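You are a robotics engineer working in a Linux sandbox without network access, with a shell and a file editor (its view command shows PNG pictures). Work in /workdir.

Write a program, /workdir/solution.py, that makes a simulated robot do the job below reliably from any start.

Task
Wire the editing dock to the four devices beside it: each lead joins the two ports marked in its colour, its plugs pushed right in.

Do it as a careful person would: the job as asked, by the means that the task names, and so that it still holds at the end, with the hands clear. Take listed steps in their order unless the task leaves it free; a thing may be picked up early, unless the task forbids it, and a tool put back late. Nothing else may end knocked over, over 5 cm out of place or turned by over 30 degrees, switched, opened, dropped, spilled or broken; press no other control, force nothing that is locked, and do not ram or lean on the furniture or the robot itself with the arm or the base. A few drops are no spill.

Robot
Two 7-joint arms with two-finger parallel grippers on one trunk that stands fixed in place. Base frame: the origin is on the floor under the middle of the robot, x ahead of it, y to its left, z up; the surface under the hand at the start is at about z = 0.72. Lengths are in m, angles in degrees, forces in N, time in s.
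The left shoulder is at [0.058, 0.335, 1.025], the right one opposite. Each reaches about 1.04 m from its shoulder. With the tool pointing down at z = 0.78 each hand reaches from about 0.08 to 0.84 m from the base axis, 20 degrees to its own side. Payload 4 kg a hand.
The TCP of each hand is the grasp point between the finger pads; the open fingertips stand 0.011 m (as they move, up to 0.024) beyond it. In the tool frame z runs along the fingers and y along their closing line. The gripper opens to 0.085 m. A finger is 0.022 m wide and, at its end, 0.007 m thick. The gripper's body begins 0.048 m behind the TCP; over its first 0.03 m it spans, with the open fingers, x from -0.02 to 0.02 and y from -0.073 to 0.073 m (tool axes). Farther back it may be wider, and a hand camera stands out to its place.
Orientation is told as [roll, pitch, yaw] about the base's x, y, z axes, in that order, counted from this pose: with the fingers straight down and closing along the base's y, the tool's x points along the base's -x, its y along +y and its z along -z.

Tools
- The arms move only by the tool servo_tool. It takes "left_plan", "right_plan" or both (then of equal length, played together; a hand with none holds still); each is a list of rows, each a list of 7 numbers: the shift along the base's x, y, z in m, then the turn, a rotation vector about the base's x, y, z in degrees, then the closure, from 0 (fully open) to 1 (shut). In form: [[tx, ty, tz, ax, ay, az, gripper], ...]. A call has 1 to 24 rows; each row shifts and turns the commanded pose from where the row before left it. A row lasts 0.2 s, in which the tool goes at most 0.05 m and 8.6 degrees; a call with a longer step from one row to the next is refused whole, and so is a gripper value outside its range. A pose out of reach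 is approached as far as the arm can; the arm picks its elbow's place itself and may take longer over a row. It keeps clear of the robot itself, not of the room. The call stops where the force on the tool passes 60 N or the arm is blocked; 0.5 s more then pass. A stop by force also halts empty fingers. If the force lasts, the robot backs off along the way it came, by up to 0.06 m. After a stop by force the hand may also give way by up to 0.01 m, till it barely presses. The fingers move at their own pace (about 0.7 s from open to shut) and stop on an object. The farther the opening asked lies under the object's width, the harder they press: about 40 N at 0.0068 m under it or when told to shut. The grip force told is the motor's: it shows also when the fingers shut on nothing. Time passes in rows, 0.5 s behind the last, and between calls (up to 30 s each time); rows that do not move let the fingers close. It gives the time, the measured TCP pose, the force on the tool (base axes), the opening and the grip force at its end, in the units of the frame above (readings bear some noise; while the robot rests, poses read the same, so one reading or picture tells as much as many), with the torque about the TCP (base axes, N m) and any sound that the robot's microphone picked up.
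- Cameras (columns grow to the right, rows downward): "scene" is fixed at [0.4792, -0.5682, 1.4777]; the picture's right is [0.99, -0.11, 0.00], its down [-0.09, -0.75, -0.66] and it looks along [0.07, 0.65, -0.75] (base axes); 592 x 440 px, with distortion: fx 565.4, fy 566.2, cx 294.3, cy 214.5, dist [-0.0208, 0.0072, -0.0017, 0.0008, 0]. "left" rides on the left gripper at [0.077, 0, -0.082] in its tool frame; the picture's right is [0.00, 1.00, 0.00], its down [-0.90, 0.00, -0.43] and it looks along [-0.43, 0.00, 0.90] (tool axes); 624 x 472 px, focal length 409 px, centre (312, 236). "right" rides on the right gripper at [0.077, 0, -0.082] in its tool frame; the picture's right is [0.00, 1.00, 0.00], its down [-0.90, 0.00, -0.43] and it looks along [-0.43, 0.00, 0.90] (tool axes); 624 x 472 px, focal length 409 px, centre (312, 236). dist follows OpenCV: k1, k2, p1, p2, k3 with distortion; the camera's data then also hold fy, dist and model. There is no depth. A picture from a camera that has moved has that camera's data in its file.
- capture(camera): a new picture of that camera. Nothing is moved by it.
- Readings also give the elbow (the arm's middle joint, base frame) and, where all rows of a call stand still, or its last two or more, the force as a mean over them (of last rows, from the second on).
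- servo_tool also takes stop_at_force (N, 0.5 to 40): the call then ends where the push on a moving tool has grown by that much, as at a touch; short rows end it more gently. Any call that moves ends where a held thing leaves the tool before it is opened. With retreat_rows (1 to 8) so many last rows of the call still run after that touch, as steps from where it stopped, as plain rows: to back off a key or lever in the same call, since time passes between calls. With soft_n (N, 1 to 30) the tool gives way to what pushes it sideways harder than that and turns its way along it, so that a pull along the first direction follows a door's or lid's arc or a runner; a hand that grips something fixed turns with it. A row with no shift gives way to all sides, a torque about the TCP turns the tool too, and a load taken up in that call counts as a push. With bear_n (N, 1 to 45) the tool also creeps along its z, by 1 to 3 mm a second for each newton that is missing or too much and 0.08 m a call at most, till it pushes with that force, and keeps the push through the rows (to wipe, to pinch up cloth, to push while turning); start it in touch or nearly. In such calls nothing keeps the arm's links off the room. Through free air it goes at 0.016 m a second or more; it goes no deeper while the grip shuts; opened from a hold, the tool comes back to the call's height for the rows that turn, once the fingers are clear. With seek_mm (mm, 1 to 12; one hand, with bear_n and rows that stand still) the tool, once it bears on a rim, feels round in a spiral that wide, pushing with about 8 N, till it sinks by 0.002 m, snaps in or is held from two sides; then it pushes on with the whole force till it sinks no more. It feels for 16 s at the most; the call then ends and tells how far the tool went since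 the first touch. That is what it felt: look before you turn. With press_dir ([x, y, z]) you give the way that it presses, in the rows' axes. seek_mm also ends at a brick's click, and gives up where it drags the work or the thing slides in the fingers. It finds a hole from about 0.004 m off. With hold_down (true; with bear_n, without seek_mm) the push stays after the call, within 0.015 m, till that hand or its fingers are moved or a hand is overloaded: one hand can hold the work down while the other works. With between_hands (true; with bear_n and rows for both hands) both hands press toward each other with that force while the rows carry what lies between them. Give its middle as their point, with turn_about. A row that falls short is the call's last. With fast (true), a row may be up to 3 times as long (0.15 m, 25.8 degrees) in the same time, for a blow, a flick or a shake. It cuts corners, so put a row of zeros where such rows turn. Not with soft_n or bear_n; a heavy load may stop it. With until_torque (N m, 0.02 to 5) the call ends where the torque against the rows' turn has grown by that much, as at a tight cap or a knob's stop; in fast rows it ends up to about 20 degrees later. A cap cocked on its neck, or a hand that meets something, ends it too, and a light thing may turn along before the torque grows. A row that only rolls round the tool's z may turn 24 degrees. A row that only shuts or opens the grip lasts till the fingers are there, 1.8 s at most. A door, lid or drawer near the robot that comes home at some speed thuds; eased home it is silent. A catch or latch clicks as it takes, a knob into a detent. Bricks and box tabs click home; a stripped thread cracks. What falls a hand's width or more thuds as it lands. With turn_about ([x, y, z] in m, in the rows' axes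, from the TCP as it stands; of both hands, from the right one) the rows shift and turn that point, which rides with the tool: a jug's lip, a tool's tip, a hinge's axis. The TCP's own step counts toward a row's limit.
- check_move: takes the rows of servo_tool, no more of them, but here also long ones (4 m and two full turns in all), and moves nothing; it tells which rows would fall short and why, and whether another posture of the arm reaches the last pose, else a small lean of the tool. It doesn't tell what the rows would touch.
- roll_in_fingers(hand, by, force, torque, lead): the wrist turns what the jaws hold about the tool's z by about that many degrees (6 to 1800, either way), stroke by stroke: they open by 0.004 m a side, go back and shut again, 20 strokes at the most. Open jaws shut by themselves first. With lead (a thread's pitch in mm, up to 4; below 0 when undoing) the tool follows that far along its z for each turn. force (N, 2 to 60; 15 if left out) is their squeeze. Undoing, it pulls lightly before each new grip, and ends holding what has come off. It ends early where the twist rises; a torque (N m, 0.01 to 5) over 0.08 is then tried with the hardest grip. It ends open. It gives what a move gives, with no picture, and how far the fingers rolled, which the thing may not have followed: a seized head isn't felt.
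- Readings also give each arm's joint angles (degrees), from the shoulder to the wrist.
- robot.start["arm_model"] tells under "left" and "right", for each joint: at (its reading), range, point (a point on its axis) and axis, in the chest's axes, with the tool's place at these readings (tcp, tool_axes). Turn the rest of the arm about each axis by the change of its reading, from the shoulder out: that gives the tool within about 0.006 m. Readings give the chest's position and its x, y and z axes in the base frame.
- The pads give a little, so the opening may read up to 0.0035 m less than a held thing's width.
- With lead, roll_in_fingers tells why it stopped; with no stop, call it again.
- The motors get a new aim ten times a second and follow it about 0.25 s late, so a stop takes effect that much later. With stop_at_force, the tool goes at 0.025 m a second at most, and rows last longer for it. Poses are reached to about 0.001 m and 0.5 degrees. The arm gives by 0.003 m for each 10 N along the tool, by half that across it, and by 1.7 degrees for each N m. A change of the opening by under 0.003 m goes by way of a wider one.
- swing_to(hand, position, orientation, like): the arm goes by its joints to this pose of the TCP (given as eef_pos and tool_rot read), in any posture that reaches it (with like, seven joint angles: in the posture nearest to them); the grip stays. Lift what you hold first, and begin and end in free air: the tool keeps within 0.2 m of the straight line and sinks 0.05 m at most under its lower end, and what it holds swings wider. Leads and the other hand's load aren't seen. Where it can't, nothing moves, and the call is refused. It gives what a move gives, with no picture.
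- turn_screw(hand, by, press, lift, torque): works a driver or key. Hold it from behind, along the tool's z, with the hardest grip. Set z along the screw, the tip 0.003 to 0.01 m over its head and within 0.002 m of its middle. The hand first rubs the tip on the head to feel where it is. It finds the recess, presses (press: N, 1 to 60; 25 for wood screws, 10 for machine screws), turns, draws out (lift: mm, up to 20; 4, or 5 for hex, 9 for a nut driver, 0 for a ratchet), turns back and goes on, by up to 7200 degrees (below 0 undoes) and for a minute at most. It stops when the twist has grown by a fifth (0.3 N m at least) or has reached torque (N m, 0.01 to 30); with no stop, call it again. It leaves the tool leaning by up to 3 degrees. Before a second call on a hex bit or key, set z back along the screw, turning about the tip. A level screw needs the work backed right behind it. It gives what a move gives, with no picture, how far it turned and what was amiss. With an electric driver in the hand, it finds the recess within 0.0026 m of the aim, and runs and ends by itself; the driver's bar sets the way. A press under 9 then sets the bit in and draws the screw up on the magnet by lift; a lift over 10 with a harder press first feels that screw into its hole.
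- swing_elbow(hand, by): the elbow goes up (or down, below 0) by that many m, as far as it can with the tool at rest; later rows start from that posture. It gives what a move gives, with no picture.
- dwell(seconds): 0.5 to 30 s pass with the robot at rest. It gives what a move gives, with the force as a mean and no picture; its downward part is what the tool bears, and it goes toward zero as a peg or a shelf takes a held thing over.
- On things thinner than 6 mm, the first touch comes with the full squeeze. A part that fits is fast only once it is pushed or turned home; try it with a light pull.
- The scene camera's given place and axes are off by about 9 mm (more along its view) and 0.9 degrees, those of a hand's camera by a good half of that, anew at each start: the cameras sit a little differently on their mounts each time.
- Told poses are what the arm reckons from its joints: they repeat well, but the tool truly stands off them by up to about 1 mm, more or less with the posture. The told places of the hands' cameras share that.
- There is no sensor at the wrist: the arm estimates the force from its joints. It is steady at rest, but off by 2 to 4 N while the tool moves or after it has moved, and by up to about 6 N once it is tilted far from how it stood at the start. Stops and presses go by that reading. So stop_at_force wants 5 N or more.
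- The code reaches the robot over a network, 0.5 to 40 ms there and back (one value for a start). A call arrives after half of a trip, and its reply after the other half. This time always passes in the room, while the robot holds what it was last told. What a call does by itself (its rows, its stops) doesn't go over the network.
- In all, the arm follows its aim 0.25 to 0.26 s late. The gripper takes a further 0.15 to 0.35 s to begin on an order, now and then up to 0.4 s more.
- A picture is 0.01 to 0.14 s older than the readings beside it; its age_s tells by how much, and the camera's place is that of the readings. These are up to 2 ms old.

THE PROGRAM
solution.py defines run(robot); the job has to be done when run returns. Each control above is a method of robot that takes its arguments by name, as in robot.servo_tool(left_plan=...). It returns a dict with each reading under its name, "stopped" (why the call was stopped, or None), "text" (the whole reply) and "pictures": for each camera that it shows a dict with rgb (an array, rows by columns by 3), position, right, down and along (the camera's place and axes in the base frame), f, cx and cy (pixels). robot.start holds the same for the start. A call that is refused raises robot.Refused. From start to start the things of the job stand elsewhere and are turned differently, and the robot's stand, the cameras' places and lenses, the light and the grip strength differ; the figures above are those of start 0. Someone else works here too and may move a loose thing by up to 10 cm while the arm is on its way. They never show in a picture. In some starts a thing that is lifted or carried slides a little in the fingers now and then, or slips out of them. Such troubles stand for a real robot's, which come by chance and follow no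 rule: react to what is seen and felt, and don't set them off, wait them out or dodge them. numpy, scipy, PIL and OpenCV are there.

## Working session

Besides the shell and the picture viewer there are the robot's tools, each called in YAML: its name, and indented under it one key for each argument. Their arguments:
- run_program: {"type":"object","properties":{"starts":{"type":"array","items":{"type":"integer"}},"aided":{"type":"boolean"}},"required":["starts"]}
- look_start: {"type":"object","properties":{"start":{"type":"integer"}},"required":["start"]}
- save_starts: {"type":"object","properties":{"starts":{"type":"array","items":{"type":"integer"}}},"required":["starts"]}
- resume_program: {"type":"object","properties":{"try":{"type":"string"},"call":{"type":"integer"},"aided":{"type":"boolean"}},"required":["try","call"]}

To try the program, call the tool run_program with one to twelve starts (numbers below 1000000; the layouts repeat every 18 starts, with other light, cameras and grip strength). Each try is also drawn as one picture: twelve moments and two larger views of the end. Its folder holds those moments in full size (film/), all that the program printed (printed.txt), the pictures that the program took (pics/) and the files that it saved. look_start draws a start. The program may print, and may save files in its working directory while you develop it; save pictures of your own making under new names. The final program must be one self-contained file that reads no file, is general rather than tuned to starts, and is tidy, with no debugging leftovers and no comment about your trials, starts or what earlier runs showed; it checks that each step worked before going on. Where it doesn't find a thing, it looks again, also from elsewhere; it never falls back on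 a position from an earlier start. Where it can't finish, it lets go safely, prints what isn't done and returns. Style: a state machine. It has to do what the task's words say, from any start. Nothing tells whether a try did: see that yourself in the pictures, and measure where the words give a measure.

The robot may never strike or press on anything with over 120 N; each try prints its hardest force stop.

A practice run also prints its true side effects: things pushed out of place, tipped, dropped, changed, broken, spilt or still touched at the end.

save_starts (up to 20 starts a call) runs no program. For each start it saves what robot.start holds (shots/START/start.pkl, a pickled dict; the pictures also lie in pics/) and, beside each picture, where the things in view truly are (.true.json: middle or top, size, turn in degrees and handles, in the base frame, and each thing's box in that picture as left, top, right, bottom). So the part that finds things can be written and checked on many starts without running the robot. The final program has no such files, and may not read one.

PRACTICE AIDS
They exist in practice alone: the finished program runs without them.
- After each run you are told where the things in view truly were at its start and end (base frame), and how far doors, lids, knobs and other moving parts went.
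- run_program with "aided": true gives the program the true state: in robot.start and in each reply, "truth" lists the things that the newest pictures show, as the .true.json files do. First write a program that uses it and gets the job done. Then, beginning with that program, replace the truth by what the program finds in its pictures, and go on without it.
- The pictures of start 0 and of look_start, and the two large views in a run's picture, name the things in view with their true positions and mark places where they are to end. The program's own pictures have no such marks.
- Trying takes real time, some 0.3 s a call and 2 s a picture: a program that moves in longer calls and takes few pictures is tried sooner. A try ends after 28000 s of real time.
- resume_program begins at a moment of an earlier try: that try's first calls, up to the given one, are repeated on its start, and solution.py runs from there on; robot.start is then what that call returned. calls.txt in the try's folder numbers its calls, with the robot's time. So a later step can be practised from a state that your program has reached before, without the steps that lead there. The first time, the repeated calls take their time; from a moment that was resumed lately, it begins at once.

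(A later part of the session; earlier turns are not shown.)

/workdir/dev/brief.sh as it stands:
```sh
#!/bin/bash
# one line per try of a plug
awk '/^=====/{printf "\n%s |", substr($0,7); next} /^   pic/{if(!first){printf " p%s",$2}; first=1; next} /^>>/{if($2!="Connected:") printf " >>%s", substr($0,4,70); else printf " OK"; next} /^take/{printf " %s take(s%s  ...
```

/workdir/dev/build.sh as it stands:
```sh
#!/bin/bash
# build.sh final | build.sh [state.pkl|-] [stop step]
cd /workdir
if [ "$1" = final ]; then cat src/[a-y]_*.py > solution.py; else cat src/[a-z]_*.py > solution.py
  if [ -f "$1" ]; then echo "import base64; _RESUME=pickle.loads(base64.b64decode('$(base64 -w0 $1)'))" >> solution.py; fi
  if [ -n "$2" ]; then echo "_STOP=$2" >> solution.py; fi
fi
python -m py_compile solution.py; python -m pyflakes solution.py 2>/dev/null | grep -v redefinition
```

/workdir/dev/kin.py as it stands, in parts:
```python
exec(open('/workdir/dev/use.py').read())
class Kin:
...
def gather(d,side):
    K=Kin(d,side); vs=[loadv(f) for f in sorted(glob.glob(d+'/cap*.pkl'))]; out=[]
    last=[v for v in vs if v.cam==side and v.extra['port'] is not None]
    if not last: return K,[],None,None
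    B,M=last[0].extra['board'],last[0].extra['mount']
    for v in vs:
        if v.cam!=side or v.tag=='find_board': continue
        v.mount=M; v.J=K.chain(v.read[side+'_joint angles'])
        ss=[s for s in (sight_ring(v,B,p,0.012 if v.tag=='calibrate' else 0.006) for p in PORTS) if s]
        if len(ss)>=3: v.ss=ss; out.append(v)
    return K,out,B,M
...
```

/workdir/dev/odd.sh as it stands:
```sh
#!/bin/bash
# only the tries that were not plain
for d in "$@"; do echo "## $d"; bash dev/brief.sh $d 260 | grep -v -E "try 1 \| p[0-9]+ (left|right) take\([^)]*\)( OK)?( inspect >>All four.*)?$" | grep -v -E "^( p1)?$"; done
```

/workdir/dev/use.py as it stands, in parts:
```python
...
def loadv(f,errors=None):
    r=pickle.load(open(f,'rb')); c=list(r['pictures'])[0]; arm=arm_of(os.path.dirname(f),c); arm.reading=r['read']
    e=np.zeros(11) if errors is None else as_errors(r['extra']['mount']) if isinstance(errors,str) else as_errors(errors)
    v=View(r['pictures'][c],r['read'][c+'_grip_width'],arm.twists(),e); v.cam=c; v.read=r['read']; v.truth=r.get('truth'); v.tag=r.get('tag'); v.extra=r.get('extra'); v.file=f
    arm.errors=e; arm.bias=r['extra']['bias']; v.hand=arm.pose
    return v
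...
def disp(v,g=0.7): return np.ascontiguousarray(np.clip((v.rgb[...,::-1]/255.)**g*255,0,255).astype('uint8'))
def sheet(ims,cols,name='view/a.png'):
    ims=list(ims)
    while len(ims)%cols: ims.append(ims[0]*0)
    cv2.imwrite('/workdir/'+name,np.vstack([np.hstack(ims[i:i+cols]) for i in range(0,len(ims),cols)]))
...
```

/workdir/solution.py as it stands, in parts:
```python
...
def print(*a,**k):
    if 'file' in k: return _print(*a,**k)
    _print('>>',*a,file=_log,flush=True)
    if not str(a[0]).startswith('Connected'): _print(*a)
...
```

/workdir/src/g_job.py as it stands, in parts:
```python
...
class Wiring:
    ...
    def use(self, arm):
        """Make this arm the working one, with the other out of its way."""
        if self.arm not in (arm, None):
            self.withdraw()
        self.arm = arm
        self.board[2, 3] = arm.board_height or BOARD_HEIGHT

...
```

run_program:
  starts: [3010,3003,3012,3013,3014,3015,3016,3017,4001,4015,4033,4046]

```text
start 3010: the program ran to its end; ended at 513 s after 365 calls; force stops 0; side effects: none; picture: runs/022_start3010/film.png
truly, at the start (base frame, m): red lead middle [0.646, 0.086, 0.733]; red plug middle [0.636, -0.134, 0.736], turned 177.0 degrees; red plug middle [0.656, 0.304, 0.735], turned -3.0 degrees; blue lead middle [0.574, 0.09, 0.733]; blue plug middle [0.564, -0.131, 0.736], turned 177.0 degrees; blue plug middle [0.584, 0.308, 0.735], turned -3.0 degrees; white lead middle [0.679, 0.024, 0.734]; white plug middle [0.689, 0.242, 0.736], turned -3.0 degrees; white plug middle [0.669, -0.195, 0.736], turned 177.0 degrees; yellow lead middle [0.607, 0.027, 0.734]; yellow plug middle [0.617, 0.249, 0.737], turned -3.0 degrees; yellow plug middle [0.597, -0.195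, 0.737], turned 177.0 degrees; dock board middle [0.686, 0.053, 0.788], turned -93.0 degrees
truly, at the end (base frame, m): red lead middle [0.613, 0.238, 0.747]; red plug middle [0.714, 0.123, 0.762], turned -93.0 degrees; red plug middle [0.723, 0.327, 0.762], turned -93.0 degrees; blue lead middle [0.603, 0.155, 0.745]; blue plug middle [0.712, 0.075, 0.762], turned -92.0 degrees; blue plug middle [0.719, 0.22, 0.763], turned -93.0 degrees; white lead middle [0.594, -0.032, 0.746]; white plug middle [0.709, 0.029, 0.763], turned -93.0 degrees; white plug middle [0.702, -0.12, 0.763], turned -91.0 degrees; yellow lead middle [0.597, -0.117, 0.746]; yellow plug middle [0.71, -0.018, 0.763], turned -93.0 degrees; yellow plug middle [0.701, -0.23, 0.763], turned -93.0 degrees
The plug is not right in the dock (blue).
All four leads are connected.

start 3003: the program ran to its end; ended at 474 s after 330 calls; force stops 0; side effects: none; picture: runs/022_start3003/film.png
truly, at the start (base frame, m): red lead middle [0.648, 0.086, 0.733]; red plug middle [0.629, -0.134, 0.736], turned 175.0 degrees; red plug middle [0.668, 0.303, 0.735], turned -5.0 degrees; blue lead middle [0.577, 0.092, 0.733]; blue plug middle [0.557, -0.127, 0.736], turned 175.0 degrees; blue plug middle [0.596, 0.31, 0.735], turned -5.0 degrees; white lead middle [0.679, 0.022, 0.734]; white plug middle [0.698, 0.239, 0.736], turned -5.0 degrees; white plug middle [0.659, -0.196, 0.736], turned 175.0 degrees; yellow lead middle [0.607, 0.028, 0.734]; yellow plug middle [0.627, 0.25, 0.737], turned -5.0 degrees; yellow plug middle [0.587, -0.193, 0.737], turned 175.0 degrees
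truly, at the end (base frame, m): red lead middle [0.623, 0.24, 0.747]; red plug middle [0.718, 0.119, 0.763], turned -95.0 degrees; red plug middle [0.736, 0.323, 0.763], turned -95.0 degrees; blue lead middle [0.608, 0.155, 0.746]; blue plug middle [0.714, 0.072, 0.763], turned -95.0 degrees; blue plug middle [0.727, 0.216, 0.763], turned -95.0 degrees; white lead middle [0.592, -0.028, 0.745]; white plug middle [0.708, 0.026, 0.762], turned -96.0 degrees; white plug middle [0.695, -0.122, 0.763], turned -95.0 degrees; yellow lead middle [0.591, -0.116, 0.746]; yellow plug middle [0.708, -0.022, 0.763], turned -95.0 degrees; yellow plug middle [0.689, -0.233, 0.763], turned -95.0 degrees
All four leads are connected.

start 3012: the program ran to its end; ended at 474 s after 335 calls; force stops 0; side effects: none; picture: runs/022_start3012/film.png
truly, at the start (base frame, m): red lead middle [0.627, -0.002, 0.733]; red plug middle [0.636, -0.222, 0.736], turned -178.0 degrees; red plug middle [0.618, 0.216, 0.735], turned 2.0 degrees; blue lead middle [0.555, -0.005, 0.733]; blue plug middle [0.564, -0.225, 0.736], turned -178.0 degrees; blue plug middle [0.546, 0.213, 0.735], turned 2.0 degrees; white lead middle [0.666, -0.062, 0.734]; white plug middle [0.657, 0.157, 0.736], turned 2.0 degrees; white plug middle [0.674, -0.28, 0.736], turned -178.0 degrees; yellow lead middle [0.594, -0.065, 0.734]; yellow plug middle [0.585, 0.158, 0.737], turned 2.0 degrees; yellow plug middle [0.603, -0.287, 0.737], turned -178.0 degrees; dock board middle [0.67, -0.031, 0.788], turned -88.0 degrees
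truly, at the end (base frame, m): red lead middle [0.582, 0.148, 0.747]; red plug middle [0.692, 0.04, 0.763], turned -88.0 degrees; red plug middle [0.684, 0.244, 0.763], turned -87.0 degrees; blue lead middle [0.582, 0.072, 0.746]; blue plug middle [0.694, -0.007, 0.763], turned -88.0 degrees; blue plug middle [0.688, 0.138, 0.763], turned -88.0 degrees; white lead middle [0.586, -0.122, 0.746]; white plug middle [0.695, -0.054, 0.763], turned -88.0 degrees; white plug middle [0.701, -0.202, 0.763], turned -88.0 degrees; yellow lead middle [0.596, -0.209, 0.746]; yellow plug middle [0.701, -0.101, 0.763], turned -88.0 degrees; yellow plug middle [0.709, -0.313, 0.763], turned -88.0 degrees
All four leads are connected.

start 3013: the program ran to its end; ended at 443 s after 326 calls; force stops 0; side effects: none; picture: runs/022_start3013/film.png
truly, at the start (base frame, m): red lead middle [0.644, 0.058, 0.733]; red plug middle [0.635, -0.162, 0.736], turned 178.0 degrees; red plug middle [0.654, 0.276, 0.735], turned -2.0 degrees; blue lead middle [0.573, 0.061, 0.733]; blue plug middle [0.563, -0.159, 0.736], turned 178.0 degrees; blue plug middle [0.582, 0.279, 0.735], turned -2.0 degrees; white lead middle [0.678, -0.004, 0.734]; white plug middle [0.687, 0.214, 0.736], turned -2.0 degrees; white plug middle [0.669, -0.222, 0.736], turned 178.0 degrees; yellow lead middle [0.606, -0.001, 0.734]; yellow plug middle [0.615, 0.221, 0.737], turned -2.0 degrees; yellow plug middle [0.597, -0.223, 0.737], turned 178.0 degrees; dock board middle [0.685, 0.026, 0.788], turned -92.0 degrees
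truly, at the end (base frame, m): red lead middle [0.612, 0.211, 0.747]; red plug middle [0.713, 0.095, 0.763], turned -92.0 degrees; red plug middle [0.721, 0.299, 0.762], turned -93.0 degrees; blue lead middle [0.601, 0.126, 0.745]; blue plug middle [0.711, 0.048, 0.762], turned -92.0 degrees; blue plug middle [0.716, 0.193, 0.763], turned -92.0 degrees; white lead middle [0.593, -0.058, 0.745]; white plug middle [0.708, 0.001, 0.762], turned -92.0 degrees; white plug middle [0.701, -0.147, 0.763], turned -92.0 degrees; yellow lead middle [0.597, -0.145, 0.747]; yellow plug middle [0.71, -0.046, 0.763], turned -92.0 degrees; yellow plug middle [0.701, -0.258, 0.763], turned -92.0 degrees
All four leads are connected.

start 3014: the program ran to its end; ended at 445 s after 335 calls; force stops 0; side effects: none; picture: runs/022_start3014/film.png
truly, at the start (base frame, m): red lead middle [0.631, -0.015, 0.733]; red plug middle [0.636, -0.236, 0.736], turned -179.0 degrees; red plug middle [0.626, 0.203, 0.735], turned 1.0 degrees; blue lead middle [0.559, -0.017, 0.733]; blue plug middle [0.564, -0.237, 0.736], turned -179.0 degrees; blue plug middle [0.554, 0.201, 0.735], turned 1.0 degrees; white lead middle [0.668, -0.075, 0.734]; white plug middle [0.663, 0.143, 0.736], turned 1.0 degrees; white plug middle [0.673, -0.294, 0.736], turned -179.0 degrees; yellow lead middle [0.596, -0.077, 0.734]; yellow plug middle [0.591, 0.146, 0.737], turned 1.0 degrees; yellow plug middle [0.601, -0.299, 0.737], turned -179.0 degrees
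truly, at the end (base frame, m): red lead middle [0.588, 0.134, 0.748]; red plug middle [0.696, 0.026, 0.762], turned -89.0 degrees; blue lead middle [0.584, 0.049, 0.746]; blue plug middle [0.698, -0.021, 0.763], turned -89.0 degrees; blue plug middle [0.694, 0.123, 0.763], turned -89.0 degrees; white lead middle [0.587, -0.135, 0.746]; white plug middle [0.698, -0.068, 0.763], turned -89.0 degrees; white plug middle [0.701, -0.216, 0.762], turned -89.0 degrees; yellow lead middle [0.596, -0.221, 0.746]; yellow plug middle [0.703, -0.115, 0.763], turned -89.0 degrees; yellow plug middle [0.707, -0.327, 0.763], turned -89.0 degrees
All four leads are connected.

start 3015: the program ran to its end; ended at 487 s after 345 calls; force stops 0; side effects: none; picture: runs/022_start3015/film.png
truly, at the start (base frame, m): red lead middle [0.64, 0.004, 0.733]; red plug middle [0.639, -0.216, 0.736], turned 179.0 degrees; red plug middle [0.643, 0.223, 0.735], turned -1.0 degrees; blue lead middle [0.569, 0.005, 0.733]; blue plug middle [0.567, -0.215, 0.736], turned 179.0 degrees; blue plug middle [0.571, 0.223, 0.735], turned -1.0 degrees; white lead middle [0.676, -0.057, 0.734]; white plug middle [0.678, 0.162, 0.736], turned -1.0 degrees; white plug middle [0.674, -0.275, 0.736], turned 179.0 degrees; yellow lead middle [0.604, -0.056, 0.734]; yellow plug middle [0.606, 0.166, 0.737], turned -1.0 degrees; yellow plug middle [0.602, -0.279, 0.737], turned 179.0 degrees; dock board middle [0.682, -0.027, 0.788], turned -91.0 degrees
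truly, at the end (base frame, m): red lead middle [0.602, 0.155, 0.747]; red plug middle [0.707, 0.043, 0.762], turned -91.0 degrees; red plug middle [0.709, 0.248, 0.763], turned -91.0 degrees; blue lead middle [0.595, 0.071, 0.744]; blue plug middle [0.707, -0.004, 0.762], turned -89.0 degrees; blue plug middle [0.708, 0.141, 0.762], turned -91.0 degrees; white lead middle [0.593, -0.114, 0.746]; white plug middle [0.706, -0.051, 0.763], turned -91.0 degrees; white plug middle [0.704, -0.199, 0.763], turned -91.0 degrees; yellow lead middle [0.6, -0.2, 0.746]; yellow plug middle [0.709, -0.098, 0.763], turned -90.0 degrees; yellow plug middle [0.707, -0.31, 0.763], turned -91.0 degrees
All four leads are connected.

start 3016: the program ran to its end; ended at 454 s after 325 calls; force stops 0; side effects: none; picture: runs/022_start3016/film.png
truly, at the start (base frame, m): red lead middle [0.634, 0.057, 0.733]; red plug middle [0.64, -0.164, 0.736], turned -178.0 degrees; red plug middle [0.629, 0.275, 0.735], turned 1.0 degrees; blue lead middle [0.562, 0.055, 0.733]; blue plug middle [0.568, -0.165, 0.736], turned -178.0 degrees; blue plug middle [0.557, 0.273, 0.735], turned 1.0 degrees; white lead middle [0.672, -0.003, 0.734]; white plug middle [0.666, 0.215, 0.736], turned 2.0 degrees; white plug middle [0.678, -0.222, 0.736], turned -179.0 degrees; yellow lead middle [0.6, -0.005, 0.734]; yellow plug middle [0.594, 0.217, 0.737], turned 2.0 degrees; yellow plug middle [0.606, -0.228, 0.737], turned -178.0 degrees; dock board middle [0.677, 0.027, 0.788], turned -89.0 degrees
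truly, at the end (base frame, m): red lead middle [0.591, 0.208, 0.746]; red plug middle [0.7, 0.098, 0.762], turned -89.0 degrees; red plug middle [0.694, 0.304, 0.762], turned -92.0 degrees; blue lead middle [0.587, 0.122, 0.745]; blue plug middle [0.701, 0.051, 0.763], turned -88.0 degrees; blue plug middle [0.697, 0.196, 0.762], turned -89.0 degrees; white lead middle [0.591, -0.063, 0.746]; white plug middle [0.701, 0.004, 0.763], turned -89.0 degrees; white plug middle [0.705, -0.144, 0.763], turned -89.0 degrees; yellow lead middle [0.601, -0.15, 0.746]; yellow plug middle [0.706, -0.043, 0.763], turned -88.0 degrees; yellow plug middle [0.712, -0.255, 0.763], turned -88.0 degrees
All four leads are connected.

start 3017: the program ran to its end; ended at 453 s after 330 calls; force stops 0; side effects: none; picture: runs/022_start3017/film.png
truly, at the start (base frame, m): red lead middle [0.622, -0.016, 0.733]; red plug middle [0.622, -0.237, 0.736], turned 180.0 degrees; red plug middle [0.623, 0.202, 0.735], turned 0.0 degrees; blue lead middle [0.55, -0.016, 0.733]; blue plug middle [0.55, -0.237, 0.736], turned 180.0 degrees; blue plug middle [0.551, 0.202, 0.735], turned 0.0 degrees; white lead middle [0.658, -0.077, 0.734]; white plug middle [0.659, 0.141, 0.736], turned 0.0 degrees; white plug middle [0.658, -0.296, 0.736], turned 180.0 degrees; yellow lead middle [0.586, -0.077, 0.734]; yellow plug middle [0.587, 0.145, 0.737], turned 0.0 degrees; yellow plug middle [0.586, -0.3, 0.737], turned 180.0 degrees; dock board middle [0.664, -0.047, 0.788], turned -90.0 degrees
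truly, at the end (base frame, m): red lead middle [0.583, 0.133, 0.747]; red plug middle [0.689, 0.023, 0.763], turned -90.0 degrees; red plug middle [0.689, 0.227, 0.762], turned -90.0 degrees; blue lead middle [0.577, 0.049, 0.746]; blue plug middle [0.689, -0.024, 0.763], turned -90.0 degrees; blue plug middle [0.689, 0.121, 0.763], turned -90.0 degrees; white lead middle [0.576, -0.135, 0.746]; white plug middle [0.688, -0.071, 0.763], turned -90.0 degrees; white plug middle [0.688, -0.219, 0.763], turned -90.0 degrees; yellow lead middle [0.583, -0.222, 0.747]; yellow plug middle [0.692, -0.118, 0.763], turned -90.0 degrees; yellow plug middle [0.692, -0.33, 0.763], turned -90.0 degrees
All four leads are connected.

start 4001: the program ran to its end; ended at 434 s after 312 calls; force stops 0; side effects: none; picture: runs/022_start4001/film.png
truly, at the start (base frame, m): red lead middle [0.427, 0.453, 0.733]; red plug middle [0.584, 0.298, 0.736], turned -135.0 degrees; red plug middle [0.273, 0.607, 0.735], turned 45.0 degrees; blue lead middle [0.377, 0.402, 0.733]; blue plug middle [0.533, 0.247, 0.736], turned -135.0 degrees; blue plug middle [0.222, 0.556, 0.735], turned 45.0 degrees; white lead middle [0.496, 0.436, 0.734]; white plug middle [0.341, 0.59, 0.736], turned 45.0 degrees; white plug middle [0.651, 0.282, 0.736], turned -135.0 degrees; yellow lead middle [0.445, 0.385, 0.734]; yellow plug middle [0.287, 0.542, 0.737], turned 45.0 degrees; yellow plug middle [0.603, 0.228, 0.737], turned -135.0 degrees; dock board middle [0.479, 0.461, 0.788], turned -45.0 degrees
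truly, at the end (base frame, m): red lead middle [0.293, 0.53, 0.747]; red plug middle [0.446, 0.528, 0.763], turned -45.0 degrees; red plug middle [0.3, 0.671, 0.762], turned -45.0 degrees; blue lead middle [0.346, 0.47, 0.744]; blue plug middle [0.48, 0.495, 0.763], turned -45.0 degrees; blue plug middle [0.377, 0.597, 0.762], turned -45.0 degrees; white lead middle [0.48, 0.336, 0.745]; white plug middle [0.512, 0.462, 0.763], turned -45.0 degrees; white plug middle [0.618, 0.357, 0.762], turned -45.0 degrees; yellow lead middle [0.546, 0.281, 0.746]; yellow plug middle [0.549, 0.431, 0.763], turned -45.0 degrees; yellow plug middle [0.699, 0.281, 0.763], turned -45.0 degrees; dock board middle [0.479, 0.461, 0.788], turned -45.0 degrees
All four leads are connected.

start 4015: the program ran to its end; ended at 450 s after 334 calls; force stops 0; side effects: none; picture: runs/022_start4015/film.png
truly, at the start (base frame, m): red lead middle [0.409, 0.47, 0.733]; red plug middle [0.567, 0.316, 0.736], turned -134.0 degrees; red plug middle [0.253, 0.622, 0.735], turned 46.0 degrees; blue lead middle [0.359, 0.418, 0.733]; blue plug middle [0.517, 0.265, 0.736], turned -134.0 degrees; blue plug middle [0.202, 0.57, 0.735], turned 46.0 degrees; white lead middle [0.478, 0.453, 0.734]; white plug middle [0.321, 0.605, 0.736], turned 46.0 degrees; white plug middle [0.635, 0.301, 0.736], turned -134.0 degrees; yellow lead middle [0.428, 0.402, 0.734]; yellow plug middle [0.268, 0.557, 0.737], turned 46.0 degrees; yellow plug middle [0.588, 0.247, 0.737], turned -134.0 degrees; dock board middle [0.461, 0.478, 0.788], turned -44.0 degrees
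truly, at the end (base frame, m): red lead middle [0.274, 0.545, 0.746]; red plug middle [0.427, 0.545, 0.762], turned -44.0 degrees; blue lead middle [0.328, 0.488, 0.745]; blue plug middle [0.461, 0.512, 0.762], turned -44.0 degrees; blue plug middle [0.357, 0.613, 0.763], turned -44.0 degrees; white lead middle [0.464, 0.353, 0.746]; white plug middle [0.494, 0.479, 0.763], turned -44.0 degrees; white plug middle [0.601, 0.375, 0.763], turned -43.0 degrees; yellow lead middle [0.53, 0.299, 0.747]; yellow plug middle [0.531, 0.449, 0.763], turned -44.0 degrees; yellow plug middle [0.683, 0.301, 0.763], turned -44.0 degrees; dock board middle [0.461, 0.479, 0.788], turned -44.0 degrees
All four leads are connected.

start 4033: the program ran to its end; ended at 427 s after 324 calls; force stops 0; side effects: none; picture: runs/022_start4033/film.png
truly, at the start (base frame, m): red lead middle [0.409, 0.47, 0.733]; red plug middle [0.567, 0.316, 0.736], turned -134.0 degrees; red plug middle [0.253, 0.622, 0.735], turned 46.0 degrees; blue lead middle [0.359, 0.418, 0.733]; blue plug middle [0.517, 0.265, 0.736], turned -134.0 degrees; blue plug middle [0.202, 0.57, 0.735], turned 46.0 degrees; white lead middle [0.478, 0.453, 0.734]; white plug middle [0.321, 0.605, 0.736], turned 46.0 degrees; white plug middle [0.635, 0.301, 0.736], turned -134.0 degrees; yellow lead middle [0.428, 0.402, 0.734]; yellow plug middle [0.268, 0.557, 0.737], turned 46.0 degrees; yellow plug middle [0.588, 0.247, 0.737], turned -134.0 degrees; dock board middle [0.461, 0.478, 0.788], turned -44.0 degrees
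truly, at the end (base frame, m): red lead middle [0.275, 0.545, 0.746]; red plug middle [0.427, 0.545, 0.763], turned -44.0 degrees; red plug middle [0.28, 0.687, 0.762], turned -44.0 degrees; blue lead middle [0.325, 0.492, 0.745]; blue plug middle [0.461, 0.512, 0.763], turned -44.0 degrees; blue plug middle [0.357, 0.613, 0.762], turned -44.0 degrees; white lead middle [0.463, 0.354, 0.745]; white plug middle [0.494, 0.479, 0.762], turned -44.0 degrees; white plug middle [0.601, 0.375, 0.763], turned -44.0 degrees; yellow lead middle [0.53, 0.299, 0.746]; yellow plug middle [0.531, 0.449, 0.763], turned -44.0 degrees; yellow plug middle [0.683, 0.301, 0.763], turned -44.0 degrees; dock board middle [0.461, 0.479, 0.788], turned -44.0 degrees
All four leads are connected.

start 4046: the program ran to its end; ended at 448 s after 330 calls; force stops 0; side effects: none; picture: runs/022_start4046/film.png
truly, at the start (base frame, m): red lead middle [0.636, -0.036, 0.733]; red plug middle [0.63, -0.257, 0.736], turned 178.0 degrees; red plug middle [0.643, 0.182, 0.735], turned -2.0 degrees; blue lead middle [0.564, -0.034, 0.733]; blue plug middle [0.558, -0.255, 0.736], turned 178.0 degrees; blue plug middle [0.571, 0.184, 0.735], turned -2.0 degrees; white lead middle [0.671, -0.098, 0.734]; white plug middle [0.677, 0.12, 0.736], turned -2.0 degrees; white plug middle [0.664, -0.317, 0.736], turned 178.0 degrees; yellow lead middle [0.599, -0.096, 0.734]; yellow plug middle [0.605, 0.126, 0.737], turned -2.0 degrees; yellow plug middle [0.592, -0.319, 0.737], turned 178.0 degrees; dock board middle [0.677, -0.068, 0.788], turned -92.0 degrees
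truly, at the end (base frame, m): red lead middle [0.601, 0.114, 0.748]; red plug middle [0.704, 0.001, 0.763], turned -92.0 degrees; red plug middle [0.71, 0.206, 0.763], turned -92.0 degrees; blue lead middle [0.592, 0.031, 0.745]; blue plug middle [0.703, -0.046, 0.763], turned -91.0 degrees; blue plug middle [0.707, 0.099, 0.762], turned -92.0 degrees; white lead middle [0.587, -0.153, 0.746]; white plug middle [0.7, -0.093, 0.763], turned -92.0 degrees; white plug middle [0.696, -0.241, 0.763], turned -92.0 degrees; yellow lead middle [0.592, -0.241, 0.746]; yellow plug middle [0.703, -0.14, 0.763], turned -92.0 degrees; yellow plug middle [0.697, -0.352, 0.763], turned -92.0 degrees
All four leads are connected.
```

```bash
cd /workdir && bash dev/odd.sh runs/022_* 2>&1 | cut -c1-260; grep -h "abs" runs/022_*/log.txt | awk 'NR%2==0' | cut -c1-20,55-200; cat > /tmp/t19.py <<'E'
exec(open('/workdir/dev/use.py').read())
ims=[]
for d in ('022_start3014','022_start4015'):
    for f in sorted(glob.glob('runs/'+d+'/cap*.pkl'))[-3:]:
        v=loadv(f,'own'); im=cv2.resize(disp(v),(468,354),interpolation=cv2.INTER_AREA); cv2.putText(im,f[5:],(10,25),0,0.6,(0,255,255),2); ims.append(im)
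sheet(ims,3)
E
python /tmp/t19.py
```

```text
## runs/022_start3003
## runs/022_start3010
dock (blue) try 1 | p51 right take(s0 a-0 t15 r0) >>The plug is not right in the dock (blue). left take(s-0 a0 t15 r0) OK
card reader try 1 | p63
card reader try 2 | p64 left take(s0 a0 t15 r0) OK inspect >>All four leads are connected.
## runs/022_start3012
## runs/022_start3013
## runs/022_start3014
## runs/022_start3015
card reader try 1 | p60
card reader try 2 | p61 left take(s-0 a0 t15 r0) OK inspect >>All four leads are connected.
## runs/022_start3016
## runs/022_start3017
## runs/022_start4001
card reader try 1 | p49
card reader try 2 | p50 left take(s0 a0 t15 r0) OK inspect >>All four leads are connected.
## runs/022_start4015
## runs/022_start4033
card reader try 1 | p52
card reader try 2 | p53 left take(s-0 a0 t15 r-0) OK inspect >>All four leads are connected.
## runs/022_start4046
   board 35 rings [-727.3  47.9 732.1] [-5.1 -0.   0. ] mount [-2.4 -6.2 -4.3] [-0.28  0.11 -0.02 -0.03 -0.04 -0.03  0.02 -0.11]
   board 36 rings [-727.8  47.9 729.4] [-5.1 -0.   0. ] mount [  4.4  -0.6 -11. ] [ 0.29  0.13  0.09  0.01  0.03 -0.04 -0.03  0.03]
   board 35 rings [-726.8  52.  732.2] [-2.6 -0.   0. ] mount [-0.2  1.5  7.6] [-0.12  0.32  0.36 -0.    0.01  0.01  0.01 -0.01]
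   board 37 rings [ .   52.2 729.4] [-2.8 -0.   0. ] mount [ 1.4  1.3 -9.5] [-0.05 -0.02 -0.48 -0.32  0.1   0.35  0.01 -0.52]
   board 35 rings [ s [711.4 -30.9 732.3] [ 2.3 -0.   0. ] mount [ 1.  -4.7 -3.6] [ 0.08 -0.03  0.35  0.   -0.04  0.04  0.04 -0.02]
   board 35 rings [0710.7 -29.4 729.4] [ 2.4 -0.   0. ] mount [ 0.7 -0.2  6. ] [ 0.24 -0.31  0.38  0.03  0.07  0.02  0.01 -0.01]
   board 35 rings [-725.4  24.3 732.4] [-2.3 -0.   0. ] mount [4.3 4.8 7.6] [ 0.01  0.39 -0.3   0.02 -0.02  0.03  0.11 -0.06]
   board 37 rings [-725.4  24.6 729.6] [-2.5 -0.   0. ] mount [-2.9  0.7 -7.8] [ 0.03  0.43 -0.39  0.03  0.01 -0.02  0.02 -0.09]
   board 37 rings [-713.4 -44.9 731.7] [ 1.2 -0.   0. ] mount [  1.9   2.4 -11.9] [ 0.43 -0.22 -0.24  0.01  0.   -0.01 -0.02  0.05]
   board 37 rings [-s [712.5 -45.5 729.8] [ 1.1 -0.   0. ] mount [ 1.4 -0.3 -4.1] [-0.37 -0.35  1.04  0.04  0.03 -0.04  0.02 -0.01]
   board 35 rings [-723.4 -29.2 731.8] [-0.7 -0.   0. ] mount [-2.3 -2.7 12.9] [-0.03  0.42  0.21  0.01  0.32 -0.11  0.    0.04]
   board 37 rings [-722.8 -26.8 729.5] [-0.7 -0.   0. ] mount [-2.1  5.7  8.2] [-0.51 -0.09  0.74 -0.02  0.06  0.    0.05  0.02]
   board 35 rings [-716.5  29.2 731.8] [ 1.7 -0.   0. ] mount [0.7 0.8 5.1] [ 0.55  0.06 -0.4   0.01  0.03  0.    0.04  0.04]
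   board 35 rings [ 717.4  28.8 729.7] [ 1.5 -0.   0. ] mount [1.1 1.2 1.8] [ 0.47 -0.04 -0.02 -0.03  0.03 -0.05 -0.09  0.05]
   board 35 rings [-705.3 -47.  732. ] [-0.1 -0.   0. ] mount [ 2.3  3.2 -0.3] [-0.64  0.27  0.29  0.11 -0.01 -0.06  0.04 -0.01]
   board 35 rings [-704.6 -47.6 729.9] [-0.1 -0.   0. ] mount [-8.3 -3.1  5.6] [ 0.23 -0.17 -0.26  0.08 -0.04  0.01 -0.01 -0.06]
   board 35 rings [0507.8 490.3 729.7] [45.3 -0.   0. ] mount [-1.7 -0.7 -2.4] [ 0.19 -0.05 -0.23 -0.01  0.08 -0.11  0.01  0.03]
   board 34 rings [0488.8 507.9 729.8] [46. -0.  0.] mount [-5.5  1.1  5. ] [ 0.36 -0.33 -0.08 -0.04  0.08 -0.12 -0.04  0.03]
   board 34 rings [0489.8 507.9 729.7] [45.9 -0.   0. ] mount [3.5 0.7 6.8] [ 0.17  0.15  0.14 -0.04  0.02 -0.06  0.    0.01]
   board 35 rings [ 718.5 -69.9 731.9] [-1.6 -0.   0. ] mount [-1.8  0.8  1.2] [ 0.1  -0.05 -0.11  0.07  0.02  0.03 -0.08  0.06]
   board 35 rings [ 717.7 -70.5 729.3] [-1.8 -0.   0. ] mount [-0.3 -3.  -1.3] [-0.1  -0.02 -0.01 -0.02  0.    0.03  0.01  0.03]
```

View /workdir/view/a.png

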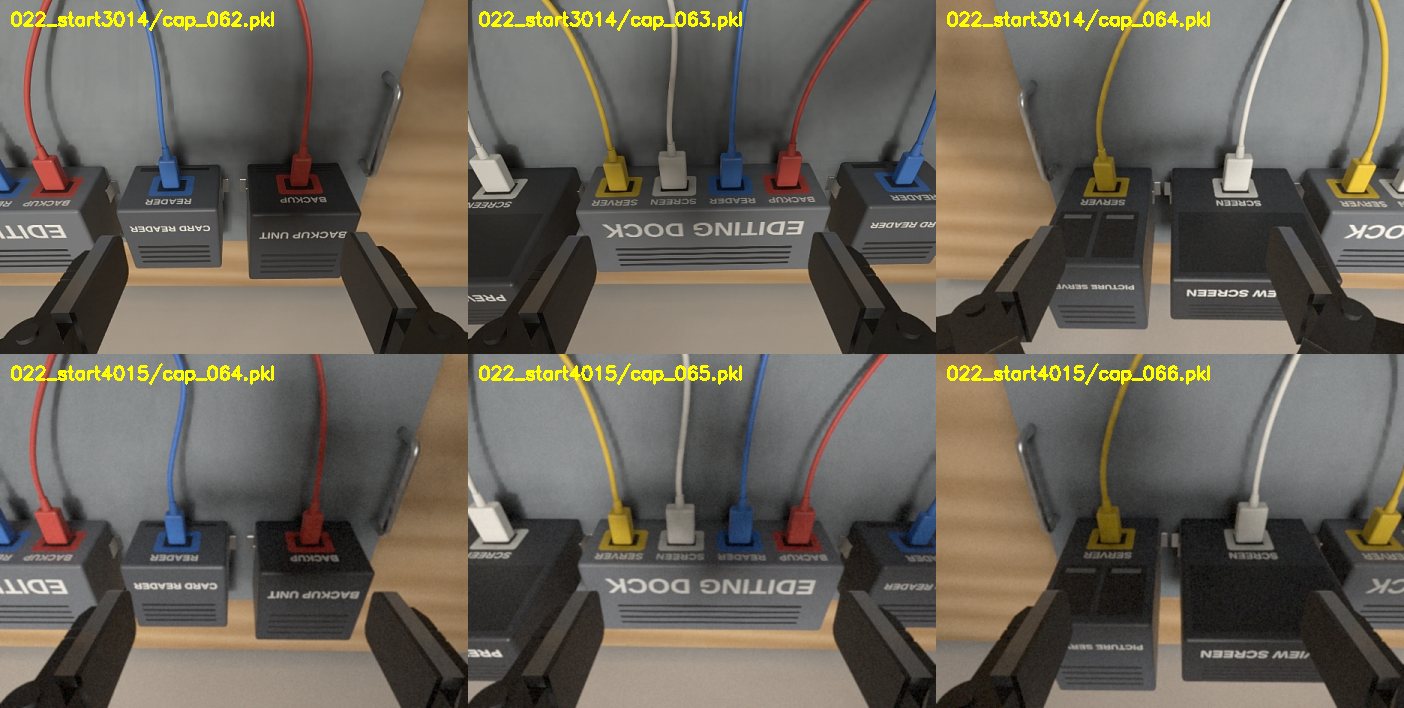

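```bash
cd /workdir; bash dev/build.sh final; wc solution.py; grep -n "open(\|pickle\|imwrite\|truth\|z_dev\|LOG" solution.py | head; python3 -c "import ast;ast.parse(open('solution.py').read());print('ok')"
```

```text
 1266  7425 61364 solution.py
ok
```

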